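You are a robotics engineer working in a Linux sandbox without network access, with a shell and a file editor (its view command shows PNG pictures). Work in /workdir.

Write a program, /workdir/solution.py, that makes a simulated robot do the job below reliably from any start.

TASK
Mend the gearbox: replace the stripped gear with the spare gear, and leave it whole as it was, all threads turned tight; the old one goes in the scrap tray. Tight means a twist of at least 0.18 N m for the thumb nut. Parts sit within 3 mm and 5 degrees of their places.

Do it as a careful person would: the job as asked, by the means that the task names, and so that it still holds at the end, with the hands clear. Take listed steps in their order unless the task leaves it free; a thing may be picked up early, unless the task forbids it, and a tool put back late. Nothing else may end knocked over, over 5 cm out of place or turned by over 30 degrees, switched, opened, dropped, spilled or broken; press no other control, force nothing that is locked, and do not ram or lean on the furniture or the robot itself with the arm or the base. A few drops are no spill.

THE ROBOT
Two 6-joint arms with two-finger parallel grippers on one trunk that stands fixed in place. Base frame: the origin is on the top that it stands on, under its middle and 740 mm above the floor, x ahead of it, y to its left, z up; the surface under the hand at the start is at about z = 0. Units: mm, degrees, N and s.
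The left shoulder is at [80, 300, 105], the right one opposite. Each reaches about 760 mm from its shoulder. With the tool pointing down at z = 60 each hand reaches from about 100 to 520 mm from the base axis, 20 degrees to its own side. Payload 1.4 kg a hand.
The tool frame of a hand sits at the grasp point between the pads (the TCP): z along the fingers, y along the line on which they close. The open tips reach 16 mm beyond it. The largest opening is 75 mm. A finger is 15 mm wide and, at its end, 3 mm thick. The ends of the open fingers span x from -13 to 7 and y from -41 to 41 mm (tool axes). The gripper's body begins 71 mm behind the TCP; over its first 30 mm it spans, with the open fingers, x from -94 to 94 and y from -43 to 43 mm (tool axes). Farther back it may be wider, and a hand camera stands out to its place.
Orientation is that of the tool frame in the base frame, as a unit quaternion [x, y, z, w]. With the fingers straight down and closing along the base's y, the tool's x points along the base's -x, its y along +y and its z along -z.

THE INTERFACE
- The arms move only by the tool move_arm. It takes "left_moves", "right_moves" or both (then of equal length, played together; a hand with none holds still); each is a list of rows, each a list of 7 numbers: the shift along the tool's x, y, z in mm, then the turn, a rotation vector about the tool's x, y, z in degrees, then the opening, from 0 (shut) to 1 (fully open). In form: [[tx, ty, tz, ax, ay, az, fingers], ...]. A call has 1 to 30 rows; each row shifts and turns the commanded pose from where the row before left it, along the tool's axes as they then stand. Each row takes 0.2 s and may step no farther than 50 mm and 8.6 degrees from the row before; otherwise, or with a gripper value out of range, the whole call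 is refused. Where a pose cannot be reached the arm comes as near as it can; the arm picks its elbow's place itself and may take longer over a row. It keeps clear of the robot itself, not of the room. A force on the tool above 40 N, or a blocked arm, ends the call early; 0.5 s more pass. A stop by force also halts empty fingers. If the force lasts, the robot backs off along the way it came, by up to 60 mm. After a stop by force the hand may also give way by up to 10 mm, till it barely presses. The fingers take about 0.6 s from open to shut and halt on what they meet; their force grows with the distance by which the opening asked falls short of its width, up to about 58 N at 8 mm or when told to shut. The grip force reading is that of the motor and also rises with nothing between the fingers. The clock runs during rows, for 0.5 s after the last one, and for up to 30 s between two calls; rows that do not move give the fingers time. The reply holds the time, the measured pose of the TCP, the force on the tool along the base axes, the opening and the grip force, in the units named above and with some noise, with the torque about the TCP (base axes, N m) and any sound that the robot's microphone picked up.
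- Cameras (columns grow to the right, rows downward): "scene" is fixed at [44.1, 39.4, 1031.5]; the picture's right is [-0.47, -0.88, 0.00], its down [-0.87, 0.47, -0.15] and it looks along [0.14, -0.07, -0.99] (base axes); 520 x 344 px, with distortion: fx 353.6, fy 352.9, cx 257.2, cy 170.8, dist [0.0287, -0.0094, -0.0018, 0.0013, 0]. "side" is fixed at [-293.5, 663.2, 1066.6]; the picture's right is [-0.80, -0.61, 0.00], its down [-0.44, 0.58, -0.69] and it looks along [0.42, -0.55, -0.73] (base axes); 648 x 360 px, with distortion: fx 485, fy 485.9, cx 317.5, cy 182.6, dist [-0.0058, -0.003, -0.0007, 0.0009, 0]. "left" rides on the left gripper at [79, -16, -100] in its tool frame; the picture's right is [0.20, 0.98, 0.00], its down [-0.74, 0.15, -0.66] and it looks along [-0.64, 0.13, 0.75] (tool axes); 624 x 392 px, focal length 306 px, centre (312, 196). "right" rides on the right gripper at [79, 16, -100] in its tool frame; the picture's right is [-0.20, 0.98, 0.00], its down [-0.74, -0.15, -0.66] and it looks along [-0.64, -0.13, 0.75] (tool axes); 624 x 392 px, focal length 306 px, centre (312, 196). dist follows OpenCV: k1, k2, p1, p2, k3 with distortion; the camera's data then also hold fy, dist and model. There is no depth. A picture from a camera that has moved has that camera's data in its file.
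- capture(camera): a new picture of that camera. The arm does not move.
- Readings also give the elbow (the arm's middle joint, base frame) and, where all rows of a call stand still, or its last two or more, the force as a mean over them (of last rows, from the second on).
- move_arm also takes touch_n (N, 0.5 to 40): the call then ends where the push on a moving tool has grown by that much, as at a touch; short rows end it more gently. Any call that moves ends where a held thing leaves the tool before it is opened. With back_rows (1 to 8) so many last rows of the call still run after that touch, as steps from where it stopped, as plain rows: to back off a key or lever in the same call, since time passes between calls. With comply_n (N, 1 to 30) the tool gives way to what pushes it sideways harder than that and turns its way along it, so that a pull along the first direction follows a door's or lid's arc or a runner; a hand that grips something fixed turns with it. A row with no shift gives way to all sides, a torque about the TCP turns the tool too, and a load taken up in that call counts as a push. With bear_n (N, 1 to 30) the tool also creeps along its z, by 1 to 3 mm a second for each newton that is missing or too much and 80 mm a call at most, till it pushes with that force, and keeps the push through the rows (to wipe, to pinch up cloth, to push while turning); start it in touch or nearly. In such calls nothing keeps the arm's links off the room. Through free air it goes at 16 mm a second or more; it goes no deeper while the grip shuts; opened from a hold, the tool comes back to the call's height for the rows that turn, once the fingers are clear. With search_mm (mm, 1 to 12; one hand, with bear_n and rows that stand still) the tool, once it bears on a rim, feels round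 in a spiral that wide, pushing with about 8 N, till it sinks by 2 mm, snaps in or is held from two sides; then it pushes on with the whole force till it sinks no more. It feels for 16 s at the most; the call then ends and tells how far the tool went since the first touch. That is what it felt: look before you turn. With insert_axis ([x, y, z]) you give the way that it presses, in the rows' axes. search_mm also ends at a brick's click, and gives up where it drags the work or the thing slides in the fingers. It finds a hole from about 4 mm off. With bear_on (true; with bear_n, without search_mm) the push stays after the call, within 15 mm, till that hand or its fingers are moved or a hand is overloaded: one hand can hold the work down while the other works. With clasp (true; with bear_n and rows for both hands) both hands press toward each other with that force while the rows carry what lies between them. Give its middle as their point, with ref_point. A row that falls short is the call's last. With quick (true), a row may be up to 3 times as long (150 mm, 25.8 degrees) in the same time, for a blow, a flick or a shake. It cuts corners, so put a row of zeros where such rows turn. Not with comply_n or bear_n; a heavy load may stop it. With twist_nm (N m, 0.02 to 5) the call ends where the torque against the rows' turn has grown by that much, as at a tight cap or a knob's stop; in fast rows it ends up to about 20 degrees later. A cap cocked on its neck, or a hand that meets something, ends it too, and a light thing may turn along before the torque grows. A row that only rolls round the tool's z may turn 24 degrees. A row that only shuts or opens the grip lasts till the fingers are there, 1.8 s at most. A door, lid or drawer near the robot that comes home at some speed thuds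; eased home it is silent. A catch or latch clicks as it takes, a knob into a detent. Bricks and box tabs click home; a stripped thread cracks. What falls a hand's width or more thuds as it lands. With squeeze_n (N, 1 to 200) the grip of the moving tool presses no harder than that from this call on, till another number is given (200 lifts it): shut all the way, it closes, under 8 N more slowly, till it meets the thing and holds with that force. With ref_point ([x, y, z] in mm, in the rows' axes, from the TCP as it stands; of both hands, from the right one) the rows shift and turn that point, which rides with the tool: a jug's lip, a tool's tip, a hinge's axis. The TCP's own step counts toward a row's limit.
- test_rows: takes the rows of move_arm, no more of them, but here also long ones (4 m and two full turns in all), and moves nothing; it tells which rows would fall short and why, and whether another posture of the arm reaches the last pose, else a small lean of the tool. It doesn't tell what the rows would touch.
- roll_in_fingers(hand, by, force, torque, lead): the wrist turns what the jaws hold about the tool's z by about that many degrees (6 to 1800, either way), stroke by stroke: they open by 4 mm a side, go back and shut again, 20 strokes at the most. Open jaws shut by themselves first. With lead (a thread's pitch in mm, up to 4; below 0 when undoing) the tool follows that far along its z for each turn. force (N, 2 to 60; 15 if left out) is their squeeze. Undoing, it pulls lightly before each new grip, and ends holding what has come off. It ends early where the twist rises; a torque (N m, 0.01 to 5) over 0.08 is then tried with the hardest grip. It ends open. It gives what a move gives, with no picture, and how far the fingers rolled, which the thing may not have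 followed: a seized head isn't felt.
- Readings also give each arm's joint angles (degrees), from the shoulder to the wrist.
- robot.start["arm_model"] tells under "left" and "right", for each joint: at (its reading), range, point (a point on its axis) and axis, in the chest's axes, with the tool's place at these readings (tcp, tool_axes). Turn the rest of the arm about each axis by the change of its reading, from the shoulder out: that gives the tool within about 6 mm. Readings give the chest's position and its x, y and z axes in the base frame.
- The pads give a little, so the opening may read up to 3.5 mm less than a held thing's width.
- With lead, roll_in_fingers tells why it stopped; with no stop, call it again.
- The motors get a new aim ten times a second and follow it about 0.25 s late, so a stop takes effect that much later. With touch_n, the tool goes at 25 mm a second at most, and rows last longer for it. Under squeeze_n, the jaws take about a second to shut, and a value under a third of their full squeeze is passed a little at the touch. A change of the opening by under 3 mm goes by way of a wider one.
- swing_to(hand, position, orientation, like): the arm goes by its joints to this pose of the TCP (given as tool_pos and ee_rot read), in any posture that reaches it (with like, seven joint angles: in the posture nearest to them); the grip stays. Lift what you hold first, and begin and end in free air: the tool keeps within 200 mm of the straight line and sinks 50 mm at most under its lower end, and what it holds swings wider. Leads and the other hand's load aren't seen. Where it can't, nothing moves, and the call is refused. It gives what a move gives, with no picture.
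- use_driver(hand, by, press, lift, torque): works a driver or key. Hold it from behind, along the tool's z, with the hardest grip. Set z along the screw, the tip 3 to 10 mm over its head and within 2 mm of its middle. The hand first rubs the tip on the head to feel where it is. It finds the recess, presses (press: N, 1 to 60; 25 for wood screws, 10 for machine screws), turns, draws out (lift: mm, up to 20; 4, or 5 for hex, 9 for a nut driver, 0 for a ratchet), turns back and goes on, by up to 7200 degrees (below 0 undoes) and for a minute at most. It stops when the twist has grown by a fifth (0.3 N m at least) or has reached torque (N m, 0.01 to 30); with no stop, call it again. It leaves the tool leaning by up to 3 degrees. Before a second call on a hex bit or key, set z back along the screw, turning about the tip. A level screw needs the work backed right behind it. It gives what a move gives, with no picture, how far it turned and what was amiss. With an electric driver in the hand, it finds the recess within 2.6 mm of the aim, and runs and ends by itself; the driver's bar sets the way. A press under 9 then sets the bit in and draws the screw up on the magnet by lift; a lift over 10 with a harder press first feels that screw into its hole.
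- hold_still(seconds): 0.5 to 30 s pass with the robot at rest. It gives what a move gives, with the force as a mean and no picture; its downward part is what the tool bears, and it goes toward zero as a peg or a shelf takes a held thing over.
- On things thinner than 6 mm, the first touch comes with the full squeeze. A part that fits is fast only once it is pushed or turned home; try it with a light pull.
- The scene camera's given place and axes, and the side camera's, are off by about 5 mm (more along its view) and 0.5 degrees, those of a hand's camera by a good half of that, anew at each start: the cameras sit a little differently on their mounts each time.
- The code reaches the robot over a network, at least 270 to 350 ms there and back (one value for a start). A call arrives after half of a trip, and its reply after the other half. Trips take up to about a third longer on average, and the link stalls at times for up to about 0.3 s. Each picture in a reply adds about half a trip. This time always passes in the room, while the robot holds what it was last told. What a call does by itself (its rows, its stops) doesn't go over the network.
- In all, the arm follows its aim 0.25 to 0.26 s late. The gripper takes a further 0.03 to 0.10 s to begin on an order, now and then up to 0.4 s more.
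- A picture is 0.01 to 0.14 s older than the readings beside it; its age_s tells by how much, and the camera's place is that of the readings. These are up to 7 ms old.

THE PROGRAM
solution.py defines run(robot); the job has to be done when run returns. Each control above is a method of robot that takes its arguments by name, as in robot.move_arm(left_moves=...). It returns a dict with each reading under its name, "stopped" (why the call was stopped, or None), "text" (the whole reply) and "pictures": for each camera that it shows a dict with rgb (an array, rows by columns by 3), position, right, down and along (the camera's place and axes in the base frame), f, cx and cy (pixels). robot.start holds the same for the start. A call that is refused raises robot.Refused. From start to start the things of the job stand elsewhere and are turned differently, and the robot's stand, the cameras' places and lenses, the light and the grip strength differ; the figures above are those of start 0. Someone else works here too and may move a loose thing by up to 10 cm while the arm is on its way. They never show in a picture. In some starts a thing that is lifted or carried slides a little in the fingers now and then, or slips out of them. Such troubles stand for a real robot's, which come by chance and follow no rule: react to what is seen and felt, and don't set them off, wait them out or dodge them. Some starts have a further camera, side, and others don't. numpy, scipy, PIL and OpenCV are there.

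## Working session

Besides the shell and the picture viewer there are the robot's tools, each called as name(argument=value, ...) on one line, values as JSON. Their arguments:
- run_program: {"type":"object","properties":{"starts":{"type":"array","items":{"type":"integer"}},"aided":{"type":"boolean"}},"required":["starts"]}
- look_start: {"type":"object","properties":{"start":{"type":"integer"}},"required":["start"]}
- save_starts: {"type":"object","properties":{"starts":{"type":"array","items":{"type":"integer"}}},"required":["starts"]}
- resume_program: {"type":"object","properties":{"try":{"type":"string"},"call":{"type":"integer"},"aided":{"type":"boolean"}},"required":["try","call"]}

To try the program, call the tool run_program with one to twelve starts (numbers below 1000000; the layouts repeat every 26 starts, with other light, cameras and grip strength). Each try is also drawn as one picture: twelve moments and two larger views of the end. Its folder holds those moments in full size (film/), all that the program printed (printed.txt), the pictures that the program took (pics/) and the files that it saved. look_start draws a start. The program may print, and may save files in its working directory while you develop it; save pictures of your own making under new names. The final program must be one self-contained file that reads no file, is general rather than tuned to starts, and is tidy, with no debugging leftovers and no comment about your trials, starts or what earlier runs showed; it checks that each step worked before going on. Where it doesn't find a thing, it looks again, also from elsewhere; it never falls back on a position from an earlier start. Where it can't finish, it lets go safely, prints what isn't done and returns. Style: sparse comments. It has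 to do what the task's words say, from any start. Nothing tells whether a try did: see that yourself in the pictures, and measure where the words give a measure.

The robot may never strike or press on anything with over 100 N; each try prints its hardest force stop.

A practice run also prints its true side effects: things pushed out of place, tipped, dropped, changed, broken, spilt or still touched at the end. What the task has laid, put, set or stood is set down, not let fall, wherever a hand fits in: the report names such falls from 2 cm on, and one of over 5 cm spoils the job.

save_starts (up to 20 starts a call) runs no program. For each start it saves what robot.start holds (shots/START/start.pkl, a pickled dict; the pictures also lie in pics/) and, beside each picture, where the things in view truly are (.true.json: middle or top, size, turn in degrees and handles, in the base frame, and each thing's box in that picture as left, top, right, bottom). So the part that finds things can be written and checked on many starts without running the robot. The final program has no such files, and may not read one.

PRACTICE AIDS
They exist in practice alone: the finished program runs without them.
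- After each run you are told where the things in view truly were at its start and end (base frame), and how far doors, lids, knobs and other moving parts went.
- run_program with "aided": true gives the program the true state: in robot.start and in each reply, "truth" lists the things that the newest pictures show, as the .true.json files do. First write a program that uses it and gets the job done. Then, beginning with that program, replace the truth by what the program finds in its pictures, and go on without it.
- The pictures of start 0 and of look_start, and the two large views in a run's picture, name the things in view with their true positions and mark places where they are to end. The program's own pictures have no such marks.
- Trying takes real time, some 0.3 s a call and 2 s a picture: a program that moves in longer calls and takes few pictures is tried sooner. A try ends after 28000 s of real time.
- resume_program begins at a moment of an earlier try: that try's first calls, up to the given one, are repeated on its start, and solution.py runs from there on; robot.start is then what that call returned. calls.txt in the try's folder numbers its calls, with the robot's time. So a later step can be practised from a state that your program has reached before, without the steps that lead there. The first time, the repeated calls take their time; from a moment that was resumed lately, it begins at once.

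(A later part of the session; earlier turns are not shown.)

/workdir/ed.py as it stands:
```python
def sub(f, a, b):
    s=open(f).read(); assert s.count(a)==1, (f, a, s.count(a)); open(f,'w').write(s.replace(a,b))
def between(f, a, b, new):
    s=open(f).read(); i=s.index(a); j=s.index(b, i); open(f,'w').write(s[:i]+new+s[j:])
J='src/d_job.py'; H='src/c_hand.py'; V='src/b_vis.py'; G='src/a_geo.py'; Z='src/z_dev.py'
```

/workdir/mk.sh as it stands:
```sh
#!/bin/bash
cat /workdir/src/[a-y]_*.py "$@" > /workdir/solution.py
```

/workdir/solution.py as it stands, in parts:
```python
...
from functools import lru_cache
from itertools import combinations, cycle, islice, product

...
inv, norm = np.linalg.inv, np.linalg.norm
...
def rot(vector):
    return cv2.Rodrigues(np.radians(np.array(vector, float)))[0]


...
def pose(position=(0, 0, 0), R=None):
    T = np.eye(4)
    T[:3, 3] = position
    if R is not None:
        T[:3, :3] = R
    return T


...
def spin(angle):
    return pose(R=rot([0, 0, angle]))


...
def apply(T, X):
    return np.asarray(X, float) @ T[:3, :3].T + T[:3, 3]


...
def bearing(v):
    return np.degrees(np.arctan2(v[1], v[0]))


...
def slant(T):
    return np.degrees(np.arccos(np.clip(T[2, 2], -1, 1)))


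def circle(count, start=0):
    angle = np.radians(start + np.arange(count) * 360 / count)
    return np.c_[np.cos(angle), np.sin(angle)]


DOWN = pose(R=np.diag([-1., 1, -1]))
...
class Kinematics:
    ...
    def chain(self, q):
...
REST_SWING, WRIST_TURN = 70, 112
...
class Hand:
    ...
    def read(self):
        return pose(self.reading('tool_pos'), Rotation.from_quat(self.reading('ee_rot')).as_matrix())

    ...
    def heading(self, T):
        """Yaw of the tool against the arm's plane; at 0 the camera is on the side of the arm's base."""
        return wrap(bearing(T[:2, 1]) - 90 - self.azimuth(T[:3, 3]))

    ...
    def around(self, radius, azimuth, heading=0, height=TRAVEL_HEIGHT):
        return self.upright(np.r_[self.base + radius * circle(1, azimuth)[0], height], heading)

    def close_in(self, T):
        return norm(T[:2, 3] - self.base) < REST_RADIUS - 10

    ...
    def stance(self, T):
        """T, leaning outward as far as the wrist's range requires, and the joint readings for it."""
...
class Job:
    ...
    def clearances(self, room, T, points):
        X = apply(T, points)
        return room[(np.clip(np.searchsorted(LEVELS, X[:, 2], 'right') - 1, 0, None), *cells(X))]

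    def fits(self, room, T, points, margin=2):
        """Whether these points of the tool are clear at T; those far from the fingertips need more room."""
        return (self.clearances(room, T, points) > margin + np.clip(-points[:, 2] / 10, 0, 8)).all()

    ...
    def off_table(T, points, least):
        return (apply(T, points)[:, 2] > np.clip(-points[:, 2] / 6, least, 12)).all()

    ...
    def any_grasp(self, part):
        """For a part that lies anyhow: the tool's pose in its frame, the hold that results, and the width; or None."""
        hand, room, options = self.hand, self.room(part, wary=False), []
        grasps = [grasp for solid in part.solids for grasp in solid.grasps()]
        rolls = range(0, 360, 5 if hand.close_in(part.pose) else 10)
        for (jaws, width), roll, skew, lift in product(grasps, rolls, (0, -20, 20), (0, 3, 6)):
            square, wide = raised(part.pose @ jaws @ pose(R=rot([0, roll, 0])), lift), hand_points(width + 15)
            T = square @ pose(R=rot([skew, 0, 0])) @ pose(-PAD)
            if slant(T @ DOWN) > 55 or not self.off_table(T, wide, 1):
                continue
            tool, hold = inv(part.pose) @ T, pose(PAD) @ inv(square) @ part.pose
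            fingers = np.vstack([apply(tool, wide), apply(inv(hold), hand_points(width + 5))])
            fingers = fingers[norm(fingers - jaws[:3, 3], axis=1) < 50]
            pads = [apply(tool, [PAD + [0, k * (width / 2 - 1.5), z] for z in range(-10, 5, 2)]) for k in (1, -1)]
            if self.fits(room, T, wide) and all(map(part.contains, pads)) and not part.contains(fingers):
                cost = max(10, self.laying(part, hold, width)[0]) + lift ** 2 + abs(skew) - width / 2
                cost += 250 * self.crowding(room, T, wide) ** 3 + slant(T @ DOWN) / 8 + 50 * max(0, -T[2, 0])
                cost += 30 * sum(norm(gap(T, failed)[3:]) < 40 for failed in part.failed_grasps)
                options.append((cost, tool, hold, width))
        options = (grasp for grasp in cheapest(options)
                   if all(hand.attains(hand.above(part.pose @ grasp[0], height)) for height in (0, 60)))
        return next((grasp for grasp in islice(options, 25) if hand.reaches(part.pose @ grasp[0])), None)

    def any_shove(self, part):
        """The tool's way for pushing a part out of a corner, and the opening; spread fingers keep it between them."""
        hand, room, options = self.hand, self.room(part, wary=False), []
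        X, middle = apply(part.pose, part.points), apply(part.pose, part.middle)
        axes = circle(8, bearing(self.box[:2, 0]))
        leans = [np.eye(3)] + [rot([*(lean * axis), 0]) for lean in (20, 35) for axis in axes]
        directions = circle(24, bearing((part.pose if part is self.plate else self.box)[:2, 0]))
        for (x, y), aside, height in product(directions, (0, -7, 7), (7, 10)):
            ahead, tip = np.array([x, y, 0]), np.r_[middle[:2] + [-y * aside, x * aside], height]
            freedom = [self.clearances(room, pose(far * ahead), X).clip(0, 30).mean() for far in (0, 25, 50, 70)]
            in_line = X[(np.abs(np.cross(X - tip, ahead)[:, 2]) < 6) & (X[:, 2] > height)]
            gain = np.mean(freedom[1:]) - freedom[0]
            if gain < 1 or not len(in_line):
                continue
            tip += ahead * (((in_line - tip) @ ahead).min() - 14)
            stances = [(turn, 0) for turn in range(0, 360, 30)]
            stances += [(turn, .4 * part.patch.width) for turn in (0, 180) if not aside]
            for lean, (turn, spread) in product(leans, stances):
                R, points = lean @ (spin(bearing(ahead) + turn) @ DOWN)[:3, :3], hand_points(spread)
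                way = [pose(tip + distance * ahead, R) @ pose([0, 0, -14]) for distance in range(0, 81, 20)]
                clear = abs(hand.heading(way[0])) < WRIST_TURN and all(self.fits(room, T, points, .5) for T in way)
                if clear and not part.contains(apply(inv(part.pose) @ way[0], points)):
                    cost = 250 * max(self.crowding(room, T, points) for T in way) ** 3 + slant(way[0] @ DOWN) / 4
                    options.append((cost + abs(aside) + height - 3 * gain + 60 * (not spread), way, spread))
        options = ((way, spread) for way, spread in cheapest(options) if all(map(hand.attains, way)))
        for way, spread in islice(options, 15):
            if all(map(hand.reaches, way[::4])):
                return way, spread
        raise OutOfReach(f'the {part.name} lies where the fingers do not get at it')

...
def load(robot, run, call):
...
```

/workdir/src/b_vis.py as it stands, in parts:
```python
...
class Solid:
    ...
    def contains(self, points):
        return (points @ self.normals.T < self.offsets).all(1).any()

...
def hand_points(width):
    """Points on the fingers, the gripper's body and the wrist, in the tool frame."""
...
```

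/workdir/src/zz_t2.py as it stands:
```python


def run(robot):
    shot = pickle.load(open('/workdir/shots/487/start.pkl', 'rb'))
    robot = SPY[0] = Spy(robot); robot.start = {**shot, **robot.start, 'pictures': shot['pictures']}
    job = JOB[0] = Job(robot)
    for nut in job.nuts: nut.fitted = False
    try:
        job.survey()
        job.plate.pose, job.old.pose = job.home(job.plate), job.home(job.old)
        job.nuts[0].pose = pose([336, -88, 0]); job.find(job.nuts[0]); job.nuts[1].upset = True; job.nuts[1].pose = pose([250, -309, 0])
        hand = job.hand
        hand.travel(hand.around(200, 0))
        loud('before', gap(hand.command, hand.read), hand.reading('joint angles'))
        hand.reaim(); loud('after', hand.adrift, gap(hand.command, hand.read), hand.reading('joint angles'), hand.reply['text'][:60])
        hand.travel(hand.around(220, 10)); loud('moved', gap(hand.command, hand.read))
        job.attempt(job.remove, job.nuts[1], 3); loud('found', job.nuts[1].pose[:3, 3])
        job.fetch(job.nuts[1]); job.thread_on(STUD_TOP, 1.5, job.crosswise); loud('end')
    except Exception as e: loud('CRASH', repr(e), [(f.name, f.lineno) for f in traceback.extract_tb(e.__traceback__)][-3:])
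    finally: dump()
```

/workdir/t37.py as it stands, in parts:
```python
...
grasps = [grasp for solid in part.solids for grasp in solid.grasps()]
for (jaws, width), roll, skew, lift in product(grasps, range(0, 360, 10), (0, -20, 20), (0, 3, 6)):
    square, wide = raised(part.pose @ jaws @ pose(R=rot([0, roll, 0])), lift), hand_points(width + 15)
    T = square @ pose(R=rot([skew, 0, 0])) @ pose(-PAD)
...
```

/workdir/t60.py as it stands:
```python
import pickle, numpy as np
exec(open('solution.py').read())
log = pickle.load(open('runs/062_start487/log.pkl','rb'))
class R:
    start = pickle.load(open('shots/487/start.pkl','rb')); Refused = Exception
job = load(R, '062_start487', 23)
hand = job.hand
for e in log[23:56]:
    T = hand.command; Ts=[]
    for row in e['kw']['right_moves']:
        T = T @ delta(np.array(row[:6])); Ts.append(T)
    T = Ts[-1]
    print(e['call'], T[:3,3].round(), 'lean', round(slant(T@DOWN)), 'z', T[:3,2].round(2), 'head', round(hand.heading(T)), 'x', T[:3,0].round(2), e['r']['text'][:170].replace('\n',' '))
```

```bash
cd /workdir; d=$(ls -d runs/*start487 | tail -1); echo $d; cut -c1-220 $d/trace.txt | sed -n 14,100p
```

```text
runs/063_start487
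[21 401s] moved [-0.84 -0.98 -0.12  0.14  0.21 -0.01]
[21 401s] == remove thumb nut
[21 401s] == find thumb nut
[23 406s] measure thumb nut True 0.87 61 [ 2.18  0.96 -3.73 -0.    0.    0.  ] [ 128.82 -292.96   -3.73] tilt 0.0 ([134.0, -306.0, 7.0], -157.0, 180)
[23 406s] inverted thumb nut ([134.0, -306.0, 7.0], -157.0, 180)
[23 406s] == rescue thumb nut
[58 406s] the thumb nut lies where the fingers do not get at it; trying again
[58 406s] == recover thumb nut
[62 435s] sight 0.93 209 [ 0.57 -0.67 -0.79  0.15  0.24  0.13]
[62 435s] measure thumb nut False 0.00 0 [-0.01 -0.01 -0.22  0.01 -0.01 -0.  ] [ 324.33 -296.17   85.5 ] tilt 0.0 ([134.0, -306.0, 7.0], -157.0, 180)
[64 439s] sight 0.90 301 [ 0.05 -0.02  0.12 -0.08  0.09  0.1 ]
[64 439s] measure thumb nut False 0.00 0 [-0.   -0.02 -0.3   0.02 -0.01 -0.  ] [ 324.33 -296.17   85.5 ] tilt 0.0 ([134.0, -306.0, 7.0], -157.0, 180)
[68 447s] == remove thumb nut
[68 447s] == find thumb nut
[70 454s] measure thumb nut True 0.74 51 [ 1.43 -1.13 -1.77  0.    0.    0.  ] [ 127.39 -291.84   -5.5 ] tilt 0.0 ([134.0, -306.0, 7.0], -157.0, 180)
[70 454s] inverted thumb nut ([134.0, -306.0, 7.0], -157.0, 180)
[70 454s] == rescue thumb nut
[101 454s] the thumb nut lies where the fingers do not get at it; trying again
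[101 454s] == recover thumb nut
[105 483s] sight 0.92 211 [ 0.47  1.39 -0.04  0.06 -0.06 -0.26]
[105 483s] measure thumb nut False 0.01 1 [ 0.    0.04  0.83 -0.04  0.    0.  ] [ 324.33 -296.17   85.5 ] tilt 0.0 ([134.0, -306.0, 7.0], -157.0, 180)
[107 487s] sight 0.91 309 [ 0.09 -1.7   0.17 -0.01 -0.08  0.2 ]
[107 487s] measure thumb nut False 0.00 0 [-0.   -0.01 -0.28  0.02 -0.   -0.  ] [ 324.33 -296.17   85.5 ] tilt 0.0 ([134.0, -306.0, 7.0], -157.0, 180)
[111 495s] == remove thumb nut
[111 495s] == find thumb nut
[113 502s] measure thumb nut True 0.67 46 [-0.22 -0.47 -0.37  0.   -0.01  0.  ] [ 127.61 -291.37   -5.87] tilt 0.0 ([134.0, -306.0, 7.0], -157.0, 180)
[113 502s] inverted thumb nut ([134.0, -306.0, 7.0], -157.0, 180)
[113 502s] == rescue thumb nut
[145 502s] the thumb nut lies where the fingers do not get at it; giving up
[145 502s] CRASH Trouble('the thumb nut could not be handled') [('run', 2029), ('attempt', 1867)]
```

```bash
cd /workdir && sed -i 's/062_start487/063_start487/g; s/log\[23:56\]/log[23:48]/; s/\[:170\]/[:260]/' t60.py && python t60.py | cut -c1-330 | sed 's/right hand would fall short//; s/the arm would meet the robot.s body/BODY/'
```

```text
24 [ 138. -313.    5.] lean 33 z [-0.54 -0.05 -0.84] head 15 x [-0.84 -0.08  0.54] : row 6, 7, 8, 9 (row 6: BODY; short by 31.0 mm and 0.0 degrees; no clear posture reaches the last pose from here; it does with the tool turned by [-1.0, 15.0, 0.0] degrees about the base a
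25 [ 140. -310.    5.] lean 33 z [-0.51 -0.19 -0.84] head 27 x [-0.79 -0.29  0.54] : row 6, 7, 8, 9 (row 6: BODY; short by 31.0 mm and 0.0 degrees; no clear posture reaches the last pose from here; it does with the tool turned by [5.0, 13.0, -6.0] degrees about the base a
26 [ 141. -306.    6.] lean 33 z [-0.44 -0.32 -0.84] head 40 x [-0.69 -0.48  0.55] : row 6, 7, 8, 9 (row 6: BODY; short by 34.0 mm and 0.0 degrees; no clear posture reaches the last pose from here; it does with the tool turned by [1.0, 14.0, -6.0] degrees about the base a
27 [ 136. -316.    4.] lean 32 z [-0.53  0.09 -0.84] head 2 x [-0.83  0.14  0.54] : row 6, 7, 8, 9 (row 6: BODY; short by 32.0 mm and 0.0 degrees; no clear posture reaches the last pose from here; it does with the tool turned by [-7.0, 12.0, 6.0] degrees about the base ax
28 [ 132. -319.    4.] lean 32 z [-0.48  0.23 -0.85] head -10 x [-0.77  0.35  0.53] : row 6, 7, 8, 9 (row 6: BODY; short by 29.0 mm and 0.0 degrees; no clear posture reaches the last pose from here; it does with the tool turned by [-12.0, 5.0, 8.0] degrees about the base 
29 [ 140. -310.    6.] lean 28 z [-0.43 -0.17 -0.88] head 27 x [-0.83 -0.3   0.47] : row 5, 6, 7, 8, 9 (row 5: BODY; short by 3.0 mm and 0.0 degrees; no clear posture reaches the last pose from here; it does with the tool turned by [-10.0, 28.0, 0.0] degrees about the bas
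30 [ 138. -313.    6.] lean 28 z [-0.46 -0.05 -0.89] head 15 x [-0.88 -0.08  0.46] : row 5, 6, 7, 8, 9 (row 5: BODY; short by 6.0 mm and 0.0 degrees; no clear posture reaches the last pose from here; it does with the tool turned by [-21.0, 20.0, 10.0] degrees about the ba
31 [ 141. -306.    7.] lean 28 z [-0.38 -0.28 -0.88] head 40 x [-0.72 -0.5   0.47] : row 5, 6, 7, 8, 9 (row 5: BODY; short by 4.0 mm and 0.0 degrees; no clear posture reaches the last pose from here; it does with the tool turned by [-17.0, 25.0, 0.0] degrees about the bas
32 [ 135. -316.    6.] lean 27 z [-0.46  0.07 -0.89] head 2 x [-0.87  0.15  0.46] : row 5, 6, 7, 8, 9 (row 5: BODY; short by 3.0 mm and 0.0 degrees; no clear posture reaches the last pose from here; it does with the tool turned by [-15.0, 24.0, 10.0] degrees about the bas
33 [ 142. -302.    6.] lean 33 z [-0.34 -0.42 -0.84] head 52 x [-0.54 -0.64  0.55] : row 6, 7, 8, 9 (row 6: BODY; short by 40.0 mm and 0.0 degrees; no clear posture reaches the last pose from here; it does with the tool turned by [-23.0, 19.0, 0.0] degrees about the base 
34 [ 129. -320.    3.] lean 32 z [-0.4   0.35 -0.85] head -24 x [-0.65  0.54  0.53] : row 6, 7, 8, 9 (row 6: BODY; short by 14.0 mm and 0.0 degrees; no clear posture reaches the last pose from here; it does with the tool turned by [-10.0, 8.0, 8.0] degrees about the base 
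35 [ 140. -310.    8.] lean 23 z [-0.36 -0.15 -0.92] head 27 x [-0.87 -0.31  0.39] : row 5, 6, 7, 8, 9 (row 5: BODY; short by 19.0 mm and 0.0 degrees; no clear posture reaches the last pose from here; it does with the tool turned by [-10.0, 28.0, -1.0] degrees about the b
36 [ 138. -313.    7.] lean 23 z [-0.38 -0.05 -0.92] head 15 x [-0.92 -0.08  0.38] : row 5, 6, 7, 8, 9 (row 5: BODY; short by 22.0 mm and 0.0 degrees; no clear posture reaches the last pose from here; it does with the tool turned by [-21.0, 19.0, 8.0] degrees about the ba
37 [ 133. -318.    5.] lean 27 z [-0.41  0.19 -0.89] head -10 x [-0.81  0.37  0.46] : row 6, 7, 8, 9 (row 6: BODY; short by 41.0 mm and 0.0 degrees; no clear posture reaches the last pose from here; it does with the tool turned by [-4.0, 14.0, 5.0] degrees about the base 
38 [ 141. -307.    8.] lean 23 z [-0.31 -0.24 -0.92] head 40 x [-0.76 -0.52  0.39] : row 5, 6, 7, 8, 9 (row 5: BODY; short by 17.0 mm and 0.0 degrees; no clear posture reaches the last pose from here; it does with the tool turned by [-17.0, 25.0, -1.0] degrees about the b
39 [ 135. -316.    7.] lean 22 z [-0.38  0.05 -0.92] head 2 x [-0.91  0.16  0.38] : row 5, 6, 7, 8, 9 (row 5: BODY; short by 18.0 mm and 0.0 degrees; no clear posture reaches the last pose from here; it does with the tool turned by [-16.0, 24.0, 8.0] degrees about the bas
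40 [ 133. -318.    6.] lean 22 z [-0.34  0.15 -0.93] head -11 x [-0.84  0.39  0.38] : row 5, 6, 7, 8, 9 (row 5: BODY; short by 7.0 mm and 0.0 degrees; no clear posture reaches the last pose from here; it does with the tool turned by [-25.0, 12.0, 11.0] degrees about the b
41 [ 141. -302.    7.] lean 28 z [-0.29 -0.37 -0.88] head 52 x [-0.57 -0.67  0.47] : row 5, 6, 7, 8, 9 (row 5: BODY; short by 7.0 mm and 0.0 degrees; no clear posture reaches the last pose from here; it does with the tool turned by [-23.0, 19.0, -1.0] degrees about the ba
42 [ 129. -320.    5.] lean 27 z [-0.35  0.29 -0.89] head -24 x [-0.69  0.57  0.45] : row 6, 7, 8, 9 (row 6: BODY; short by 24.0 mm and 0.0 degrees; no clear posture reaches the last pose from here; it does with the tool turned by [-10.0, 9.0, 7.0] degrees about the base 
43 [ 139. -310.    9.] lean 18 z [-0.28 -0.13 -0.95] head 27 x [-0.9  -0.32  0.31] : row 5, 6, 7, 8, 9 (row 5: BODY; short by 32.0 mm and 0.0 degrees; no clear posture reaches the last pose from here; it does with the tool turned by [12.0, 27.0, -7.0] degrees about the ba
44 [ 138. -313.    8.] lean 18 z [-0.3  -0.05 -0.95] head 15 x [-0.95 -0.08  0.3 ] : row 5, 6, 7, 8, 9 (row 5: BODY; short by 36.0 mm and 0.0 degrees; no clear posture reaches the last pose from here; it does with the tool turned by [-3.0, 30.0, -1.0] degrees about the ba
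45 [ 141. -307.   10.] lean 18 z [-0.24 -0.2  -0.95] head 40 x [-0.78 -0.54  0.31] : row 5, 6, 7, 8, 9 (row 5: BODY; short by 30.0 mm and 0.0 degrees; no clear posture reaches the last pose from here; it does with the tool turned by [4.0, 29.0, -7.0] degrees about the bas
46 [ 135. -316.    8.] lean 17 z [-0.3   0.03 -0.95] head 2 x [-0.94  0.17  0.3 ] : row 5, 6, 7, 8, 9 (row 5: BODY; short by 30.0 mm and 0.0 degrees; no clear posture reaches the last pose from here; it does with the tool turned by [-16.0, 25.0, 6.0] degrees about the bas
47 [ 141. -303.    9.] lean 23 z [-0.24 -0.32 -0.92] head 52 x [-0.6 -0.7  0.4] : row 5, 6, 7, 8, 9 (row 5: BODY; short by 18.0 mm and 0.0 degrees; no clear posture reaches the last pose from here; it does with the tool turned by [-4.0, 28.0, -9.0] degrees about the base 
48 [ 129. -320.    6.] lean 22 z [-0.29  0.24 -0.93] head -24 x [-0.71  0.6   0.38] : row 6, 7, 8, 9 (row 6: BODY; short by 31.0 mm and 0.0 degrees; no clear posture reaches the last pose from here; it does with the tool turned by [-11.0, 9.0, 6.0] degrees about the base 
```

```bash
cd /workdir && cat > t61.py <<'EOF'
import pickle, numpy as np
from collections import Counter
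exec(open('solution.py').read())
class R:
    start = pickle.load(open('shots/487/start.pkl','rb')); Refused = Exception
job = load(R, '063_start487', 23); self = job
hand = job.hand; part = job.nuts[1]
hand, room, options = self.hand, self.room(part, wary=False), []
X, middle = apply(part.pose, part.points), apply(part.pose, part.middle)
axes = circle(8, bearing(self.box[:2, 0]))
leans = [np.eye(3)] + [rot([*(lean * axis), 0]) for lean in (20, 35, 50) for axis in axes]
directions = circle(24, bearing((part.pose if part is self.plate else self.box)[:2, 0]))
why=Counter()
for (x, y), aside, height in product(directions, (0, -7, 7), (7, 10)):
    ahead, tip = np.array([x, y, 0]), np.r_[middle[:2] + [-y * aside, x * aside], height]
    freedom = [self.clearances(room, pose(far * ahead), X).clip(0, 30).mean() for far in (0, 25, 50, 70)]
    in_line = X[(np.abs(np.cross(X - tip, ahead)[:, 2]) < 6) & (X[:, 2] > height)]
    gain = np.mean(freedom[1:]) - freedom[0]
    if not aside and height == 7: real_print(round(bearing(ahead)), np.round(freedom), round(gain,1), len(in_line))
    if gain < 1 or not len(in_line):
        continue
    tip += ahead * (((in_line - tip) @ ahead).min() - 14)
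    stances = [(turn, 0) for turn in range(0, 360, 30)]
    stances += [(turn, .4 * part.patch.width) for turn in (0, 180) if not aside]
    for lean, (turn, spread) in product(leans, stances):
        R, points = lean @ (spin(bearing(ahead) + turn) @ DOWN)[:3, :3], hand_points(spread)
        way = [pose(tip + distance * ahead, R) @ pose([0, 0, -14]) for distance in range(0, 81, 20)]
        l = round(slant(way[0]@DOWN))
        if R[0,2] > -.3: continue
        h = abs(hand.heading(way[0])) < WRIST_TURN
        if not h: continue
        f = all(self.fits(room, T, points, .5) for T in way)
        c = not part.contains(apply(inv(part.pose) @ way[0], points))
        a = f and c and all(map(hand.attains, way))
        why[l, round(bearing(ahead)), bool(f), c, a, self.off_table(way[0], points, 0)] += 1
for k in sorted(why): 
    if k[4]: real_print(k, why[k])
real_print(Counter((k[0],)+k[2:] for k in why.elements()))
EOF
python t61.py; grep -n "LEVELS" src/b_vis.py
```

```text
-90 [29. 27. 29. 30.] -0.3 28
-75 [29. 29. 30. 30.] 1.1 24
-60 [29. 30. 30. 30.] 1.4 28
-45 [29. 30. 30. 30.] 1.4 24
-30 [29. 30. 30. 30.] 1.4 28
-15 [29. 30. 30. 30.] 1.4 24
0 [29. 30. 30. 30.] 1.4 28
15 [29. 30. 30. 30.] 1.4 28
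30 [29. 30. 30. 30.] 1.4 24
45 [29. 30. 30. 30.] 1.4 28
60 [29. 30. 30. 30.] 1.4 24
75 [29. 30. 30. 30.] 1.4 28
90 [29. 29. 29. 29.] 0.8 28
105 [29. 27. 23. 19.] -5.3 24
120 [29. 24. 13.  5.] -15.0 28
135 [29. 19.  5.  0.] -20.6 24
150 [29. 15.  1.  0.] -23.2 28
165 [29. 11.  0.  0.] -24.7 24
180 [29. 10.  0.  0.] -25.2 28
-165 [29. 10.  0.  0.] -25.0 28
-150 [29. 12.  0.  0.] -24.6 24
-135 [29. 14.  2.  0.] -23.2 28
-120 [29. 18.  9.  5.] -17.6 24
-105 [29. 23. 21. 20.] -7.1 28
(20, -75, True, True, True, np.True_) 43
(20, -60, True, True, True, np.True_) 39
(20, -45, True, True, True, np.True_) 35
(20, -30, True, True, True, np.True_) 29
(20, -15, True, True, True, np.True_) 23
(20, 0, True, True, True, np.True_) 20
(20, 15, True, True, True, np.True_) 21
(20, 30, True, True, True, np.True_) 24
(20, 45, True, True, True, np.True_) 21
(20, 60, True, True, True, np.True_) 40
(20, 75, True, True, True, np.True_) 46
(35, -75, True, True, True, np.True_) 114
(35, -60, True, True, True, np.True_) 76
(35, -45, True, True, True, np.True_) 72
(35, -30, True, True, True, np.True_) 52
(35, -15, True, True, True, np.True_) 50
(35, 0, True, True, True, np.True_) 51
(35, 15, True, True, True, np.True_) 48
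(35, 30, True, True, True, np.True_) 48
(35, 45, True, True, True, np.True_) 39
(35, 60, True, True, True, np.True_) 53
(35, 75, True, True, True, np.True_) 85
(50, -75, True, True, True, np.False_) 26
(50, -75, True, True, True, np.True_) 17
(50, -60, True, True, True, np.False_) 9
(50, -60, True, True, True, np.True_) 12
(50, -45, True, True, True, np.False_) 5
(50, -45, True, True, True, np.True_) 3
(50, -30, True, True, True, np.False_) 8
(50, -15, True, True, True, np.False_) 6
(50, 0, True, True, True, np.False_) 12
(50, 15, True, True, True, np.False_) 9
(50, 30, True, True, True, np.False_) 12
(50, 45, True, True, True, np.False_) 14
(50, 60, True, True, True, np.False_) 14
(50, 60, True, True, True, np.True_) 6
(50, 75, True, True, True, np.False_) 29
Counter({(35, True, True, True, np.True_): 688, (50, False, True, False, np.False_): 550, (35, False, True, False, np.True_): 539, (50, False, False, False, np.False_): 371, (20, True, True, True, np.True_): 341, (50, False, True, False, np.True_): 183, (35, False, False, False, np.True_): 171, (50, True, True, True, np.False_): 144, (20, False, True, False, np.True_): 144, (50, True, False, False, np.False_): 136, (35, True, False, False, np.True_): 78, (35, True, True, False, np.True_): 72, (50, False, False, False, np.True_): 60, (50, True, True, True, np.True_): 38, (20, True, True, False, np.True_): 30, (50, True, True, False, np.False_): 22, (50, True, False, False, np.True_): 11})
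152:LEVELS = np.arange(0, 121, 3)
```

```bash
cd /workdir && python - <<'EOF'
exec(open('ed.py').read())
sub(J, """        rolls = range(0, 360, 5 if hand.close_in(part.pose) else 10)
        for (jaws, width), roll, skew, lift in product(grasps, rolls, (0, -20, 20), (0, 3, 6)):
""", """        for (jaws, width), roll, skew, lift in product(grasps, range(0, 360, 10), (0, -20, 20), (0, 3, 6)):
""")
sub(J, """        for way, spread in islice(options, 15):
""", """        for way, spread in chain(islice(options, 15), islice(options, 0, 1200, 10)):
""")
sub(G, "from itertools import combinations,", "from itertools import chain, combinations,")
EOF
./mk.sh src/z_dev.py src/zz_t2.py; grep -n "chain" solution.py
```

```text
6:from itertools import chain, combinations, cycle, islice, product
137:    def chain(self, q):
147:        return self.chain(q)[0]
152:            T, axes, points = self.chain(q)
1556:        for way, spread in chain(islice(options, 15), islice(options, 0, 1200, 10)):
```

resume_program(try="056_start487", call=162, aided=true)

```text
start 487: the program ran to its end; ended at 558 s after 242 calls; force stops 0; side effects: none; picture: runs/064_start487/film.png
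truly, at the start (base frame, mm): motor pinion middle [330.0, -193.0, 61.0], turned -90.0 degrees; output gear middle [330.0, -264.0, 66.0], turned -90.0 degrees; spare gear middle [414.0, -256.0, 14.0], turned -7.0 degrees; bearing plate middle [330.0, -237.0, 87.0], turned -90.0 degrees; thumb nut middle [330.0, -165.0, 92.0], turned -90.0 degrees; thumb nut middle [330.0, -309.0, 92.0], turned -90.0 degrees; stripped gear middle [330.0, -226.0, 66.0], turned -90.0 degrees; scrap top [177.0, -84.0, 4.0], turned -94.0 degrees; gearbox leaflet middle [562.0, -233.0, 133.0], turned -90.0 degrees; scrap tray middle [177.0, -84.0, 14.0], turned -94.0 degrees; tool block middle [440.0, 640.0, 35.0], turned -90.0 degrees; track roller middle [325.0, 685.0, 12.0], turned -90.0 degrees; track roller middle [260.0, 680.0, 12.0], turned -90.0 degrees; box of circlips middle [700.0, -588.0, 37.0], turned -92.0 degrees
truly, at the end (base frame, mm): motor pinion middle [330.0, -193.0, 61.0], turned -90.0 degrees; output gear middle [330.0, -264.0, 66.0], turned -90.0 degrees; spare gear middle [414.0, -256.0, 14.0], turned -7.0 degrees; bearing plate middle [330.0, -237.0, 87.0], turned -90.0 degrees; thumb nut middle [336.0, -88.0, 7.0], turned -175.0 degrees; thumb nut middle [134.0, -306.0, 7.0], turned -157.0 degrees; stripped gear middle [330.0, -226.0, 66.0], turned -90.0 degrees; scrap top [177.0, -84.0, 4.0], turned -94.0 degrees; scrap tray middle [177.0, -84.0, 14.0], turned -94.0 degrees; track roller middle [260.0, 680.0, 12.0], turned -90.0 degrees; track roller middle [325.0, 685.0, 12.0], turned -90.0 degrees; gearbox leaflet middle [562.0, -233.0, 133.0], turned -90.0 degrees; cross screwdriver middle [440.0, 599.0, 101.0], turned -90.0 degrees; idler wheel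 middle [275.0, 760.0, 10.0], turned -90.0 degrees; tool block middle [440.0, 640.0, 35.0], turned -90.0 degrees; way bar (green end pushed in: it drives in; red: o middle [434.0, 682.0, 108.0], slid to 5.0 (shut -5.0, open 5.0)
truly, parts that move: way bar (green end pushed in: it drives in; red: o slides from -5 (shut) to 5 (open) mm: 5 at the start, 5 to 5 on the way, 5 at the end
[19 398s] before [ 1.38 -3.08  0.6  -0.25 -0.35  0.01] [-1.7, -7.1, 0.0, 106.2, 78.1, 92.7, -6.3]
[20 399s] after False [ 1.28 -1.08  0.2  -0.02 -0.23  0.02] [-1.5, -7.1, 0.0, 106.2, 78.1, 92.5, -6.0] clock: 399.2
left_tool_pos: [104.2, 421.2, 144.
[21 401s] moved [-0.59 -1.4  -0.09  0.1   0.03  0.  ]
[159 406s] the thumb nut lies where the fingers do not get at it; trying again
[236 549s]   !! ['the right forearm leant on something, up to 12 N']
[237 550s]   !! ['the right forearm leant on something, up to 17 N']
[238 552s]   !! ['the right forearm leant on something, up to 21 N']
[239 553s]   !! ["right hand out of reach, approached as far as the arm can: row 1 (row 1: the arm would meet the robot's body; short by 5.0 mm and 1.
[239 553s] the right arm does not get to [  97. -282.   34.]; trying again
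[240 554s]   !! ['the right forearm leant on something, up to 27 N']
[241 556s]   !! ['the right forearm leant on something, up to 21 N']
[242 557s]   !! ['right hand out of reach, approached as far as the arm can: row 5 (row 5: joint 4 at its end (1 is at the shoulder); short by 6.0 mm 
[242 557s] the right arm does not get to [ 208. -285.   91.]; giving up
[242 557s] CRASH Trouble('the thumb nut could not be handled') [('run', 2028), ('attempt', 1866)]
```

```bash
cd /workdir; d=$(ls -d runs/*start487 | tail -1); echo $d; cut -c1-220 $d/trace.txt | sed -n 14,120p
```

```text
runs/064_start487
[21 401s] moved [-0.59 -1.4  -0.09  0.1   0.03  0.  ]
[21 401s] == remove thumb nut
[21 401s] == find thumb nut
[23 406s] measure thumb nut True 0.84 59 [-1.37  0.35 -3.52 -0.   -0.    0.  ] [ 128.78 -292.72   -3.52] tilt 0.0 ([134.0, -306.0, 7.0], -157.0, 180)
[23 406s] inverted thumb nut ([134.0, -306.0, 7.0], -157.0, 180)
[23 406s] == rescue thumb nut
[159 406s] the thumb nut lies where the fingers do not get at it; trying again
[159 406s] == recover thumb nut
[163 485s] sight 0.94 214 [ 0.31 -0.71 -0.55  0.08  0.26  0.18]
[163 485s] measure thumb nut False 0.00 0 [-0.   -0.   -0.12  0.01 -0.   -0.  ] [ 324.33 -296.16   85.5 ] tilt 0.0 ([134.0, -306.0, 7.0], -157.0, 180)
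[165 489s] sight 0.91 304 [ 0.09 -0.3   0.21 -0.14  0.03 -0.09]
[165 489s] measure thumb nut False 0.03 2 [-0.01 -0.07 -1.3   0.07 -0.01  0.  ] [ 324.33 -296.16   85.5 ] tilt 0.0 ([134.0, -306.0, 7.0], -157.0, 180)
[169 497s] == remove thumb nut
[169 497s] == find thumb nut
[171 504s] measure thumb nut True 0.62 43 [ 2.48 -0.28 -1.08 -0.   -0.    0.  ] [ 127.94 -292.55   -1.08] tilt 0.0 ([134.0, -306.0, 7.0], -157.0, 180)
[171 504s] inverted thumb nut ([134.0, -306.0, 7.0], -157.0, 180)
[171 504s] == rescue thumb nut
[232 504s] any_shove [  43.72 -195.24   18.47] [ 120.99 -174.53   18.47] 35 0 [ -0.85   5.44 140.84  66.09  93.56  40.08]
[235 547s] sight 1.00 17 [-0.59  0.63 -2.43 -0.25 -0.05  0.05]
[236 549s]   !! ['the right forearm leant on something, up to 12 N']
[237 550s]   !! ['the right forearm leant on something, up to 17 N']
[238 552s]   !! ['the right forearm leant on something, up to 21 N']
[239 553s]   !! ["right hand out of reach, approached as far as the arm can: row 1 (row 1: the arm would meet the robot's body; short by 5.0 mm and 1.0 degrees)", 'the right forearm leant on something, up to 21 N']
[239 553s] the right arm does not get to [  97. -282.   34.]; trying again
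[239 553s] == recover thumb nut
[240 554s]   !! ['the right forearm leant on something, up to 27 N']
[241 556s]   !! ['the right forearm leant on something, up to 21 N']
[242 557s]   !! ['right hand out of reach, approached as far as the arm can: row 5 (row 5: joint 4 at its end (1 is at the shoulder); short by 6.0 mm and 0.0 degrees)', 'the right forearm leant on something, up to 11 N']
[242 557s] the right arm does not get to [ 208. -285.   91.]; giving up
[242 557s] CRASH Trouble('the thumb nut could not be handled') [('run', 2028), ('attempt', 1866)]
```

```bash
cd /workdir && cat > t63.py <<'EOF'
import pickle, numpy as np, glob
exec(open('solution.py').read())
log = pickle.load(open('runs/064_start487/log.pkl','rb'))
class R:
    start = pickle.load(open('shots/487/start.pkl','rb')); Refused = Exception
job = Job(R); hand = job.hands[1]; real_print(hand.kin.limits.T)
for e in log[231:]:
    r = e['r']
    if e['name']=='move_arm': real_print(e['call'], e['where'][-4:], r['right_tool_pos'], r['right_joint angles'], r['right_wrist_force'], r['right_elbow'], [l for l in r['text'].split('\n') if 'leant' in l])
for r in (100,110,120,130,145,160):
    for z in (15, 60, 145):
        try: T, q = hand.stance(hand.around(r, 0, 0, z)); real_print(r, z, q.round(), round(slant(T@DOWN)))
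        except Trouble as t: real_print(r, z, 'no')
EOF
python t63.py; grep -l "leant" runs/*/trace.txt runs/*/printed.txt 2>/dev/null
```

```text
[[-148.  -88.    2.  -88.    2. -118.]
 [ 173.  118.  175.   88.  178.  118.]]
233 ['follow', 'move', 'through', 'play'] [211.7, -282.6, 128.5] [-3.1, -7.3, 0.0, 113.7, 86.3, 90.0, 35.7] [-5.5, 2.1, -3.4] [48.8, -296.6, 364.0] []
234 ['follow', 'move', 'through', 'play'] [151.3, -282.7, 38.3] [-1.1, 4.4, 0.0, 134.0, 73.8, 93.1, 39.9] [2.1, 0.2, 0.2] [98.9, -300.4, 367.3] []
236 ['settle', 'correct', 'through', 'play'] [159.6, -284.0, 20.6] [-0.8, 3.2, 0.0, 136.4, 67.4, 93.8, 40.3] [0.3, -3.2, 6.9] [93.4, -298.3, 367.5] ['the right forearm leant on something, up to 12 N']
237 ['settle', 'correct', 'through', 'play'] [156.7, -283.5, 19.8] [-0.7, 3.5, 0.0, 136.9, 67.4, 93.7, 40.4] [0.1, -1.3, 10.8] [96.3, -299.6, 369.4] ['the right forearm leant on something, up to 17 N']
238 ['settle', 'correct', 'through', 'play'] [155.6, -283.2, 19.2] [-0.6, 4.0, 0.0, 136.9, 67.4, 93.7, 40.4] [3.6, -2.7, 13.8] [97.4, -298.6, 368.5] ['the right forearm leant on something, up to 21 N']
239 ['settle', 'correct', 'through', 'play'] [155.9, -283.3, 18.5] [-0.7, 3.9, 0.0, 137.0, 67.1, 93.7, 40.2] [4.7, -2.3, 14.4] [97.4, -298.6, 368.5] ['the right forearm leant on something, up to 21 N']
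240 ['attempt', 'recover', 'grip', 'play'] [155.3, -284.4, 19.5] [-0.7, 4.0, 0.0, 136.9, 67.4, 94.0, 39.9] [2.7, -2.2, 14.1] [97.4, -298.6, 368.5] ['the right forearm leant on something, up to 27 N']
241 ['recover', 'go_toward', 'through', 'play'] [151.6, -285.3, 40.6] [-0.9, 6.2, 0.0, 132.7, 75.1, 94.1, 39.8] [-0.9, -1.6, 6.6] [107.1, -302.3, 366.3] ['the right forearm leant on something, up to 21 N']
242 ['back_off', 'go_toward', 'through', 'play'] [163.0, -284.0, 76.4] [-0.2, 12.3, 0.0, 122.9, 87.4, 94.0, 39.7] [-0.9, 0.8, -1.1] [136.5, -301.0, 364.0] ['the right forearm leant on something, up to 11 N']
100 15 [ -0. -25. 149.  56.  90.  -0.] 0
100 60 [ -0. -28. 141.  68.  90.  -0.] 0
100 145 [ -0. -28. 121.  87.  90.  -0.] 0
110 15 [ -0. -22. 148.  54.  90.  -0.] 0
110 60 [ -0. -26. 139.  67.  90.  -0.] 0
110 145 [ -0. -26. 120.  86.  90.  -0.] 0
120 15 [ -0. -19. 146.  53.  90.  -0.] 0
120 60 [ -0. -23. 138.  65.  90.  -0.] 0
120 145 [ -0. -24. 119.  85.  90.  -0.] 0
130 15 [ -0. -17. 145.  52.  90.  -0.] 0
130 60 [ -0. -21. 136.  64.  90.  -0.] 0
130 145 [ -0. -21. 117.  84.  90.  -0.] 0
145 15 [ -0. -13. 142.  51.  90.  -0.] 0
145 60 [ -0. -17. 134.  63.  90.  -0.] 0
145 145 [ -0. -18. 115.  83.  90.  -0.] 0
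160 15 [ -0.  -9. 139.  50.  90.  -0.] 0
160 60 [ -0. -13. 131.  62.  90.  -0.] 0
160 145 [ -0. -15. 113.  82.  90.  -0.] 0
runs/034_start16/trace.txt
runs/034_start21/trace.txt
runs/034_start27/trace.txt
runs/036_start11/trace.txt
runs/064_start487/trace.txt
runs/013_start1/printed.txt
runs/013_start10/printed.txt
runs/013_start2/printed.txt
runs/013_start3/printed.txt
runs/013_start5/printed.txt
runs/013_start6/printed.txt
runs/013_start9/printed.txt
runs/034_start16/printed.txt
runs/034_start21/printed.txt
runs/034_start27/printed.txt
runs/036_start11/printed.txt
runs/064_start487/printed.txt
```

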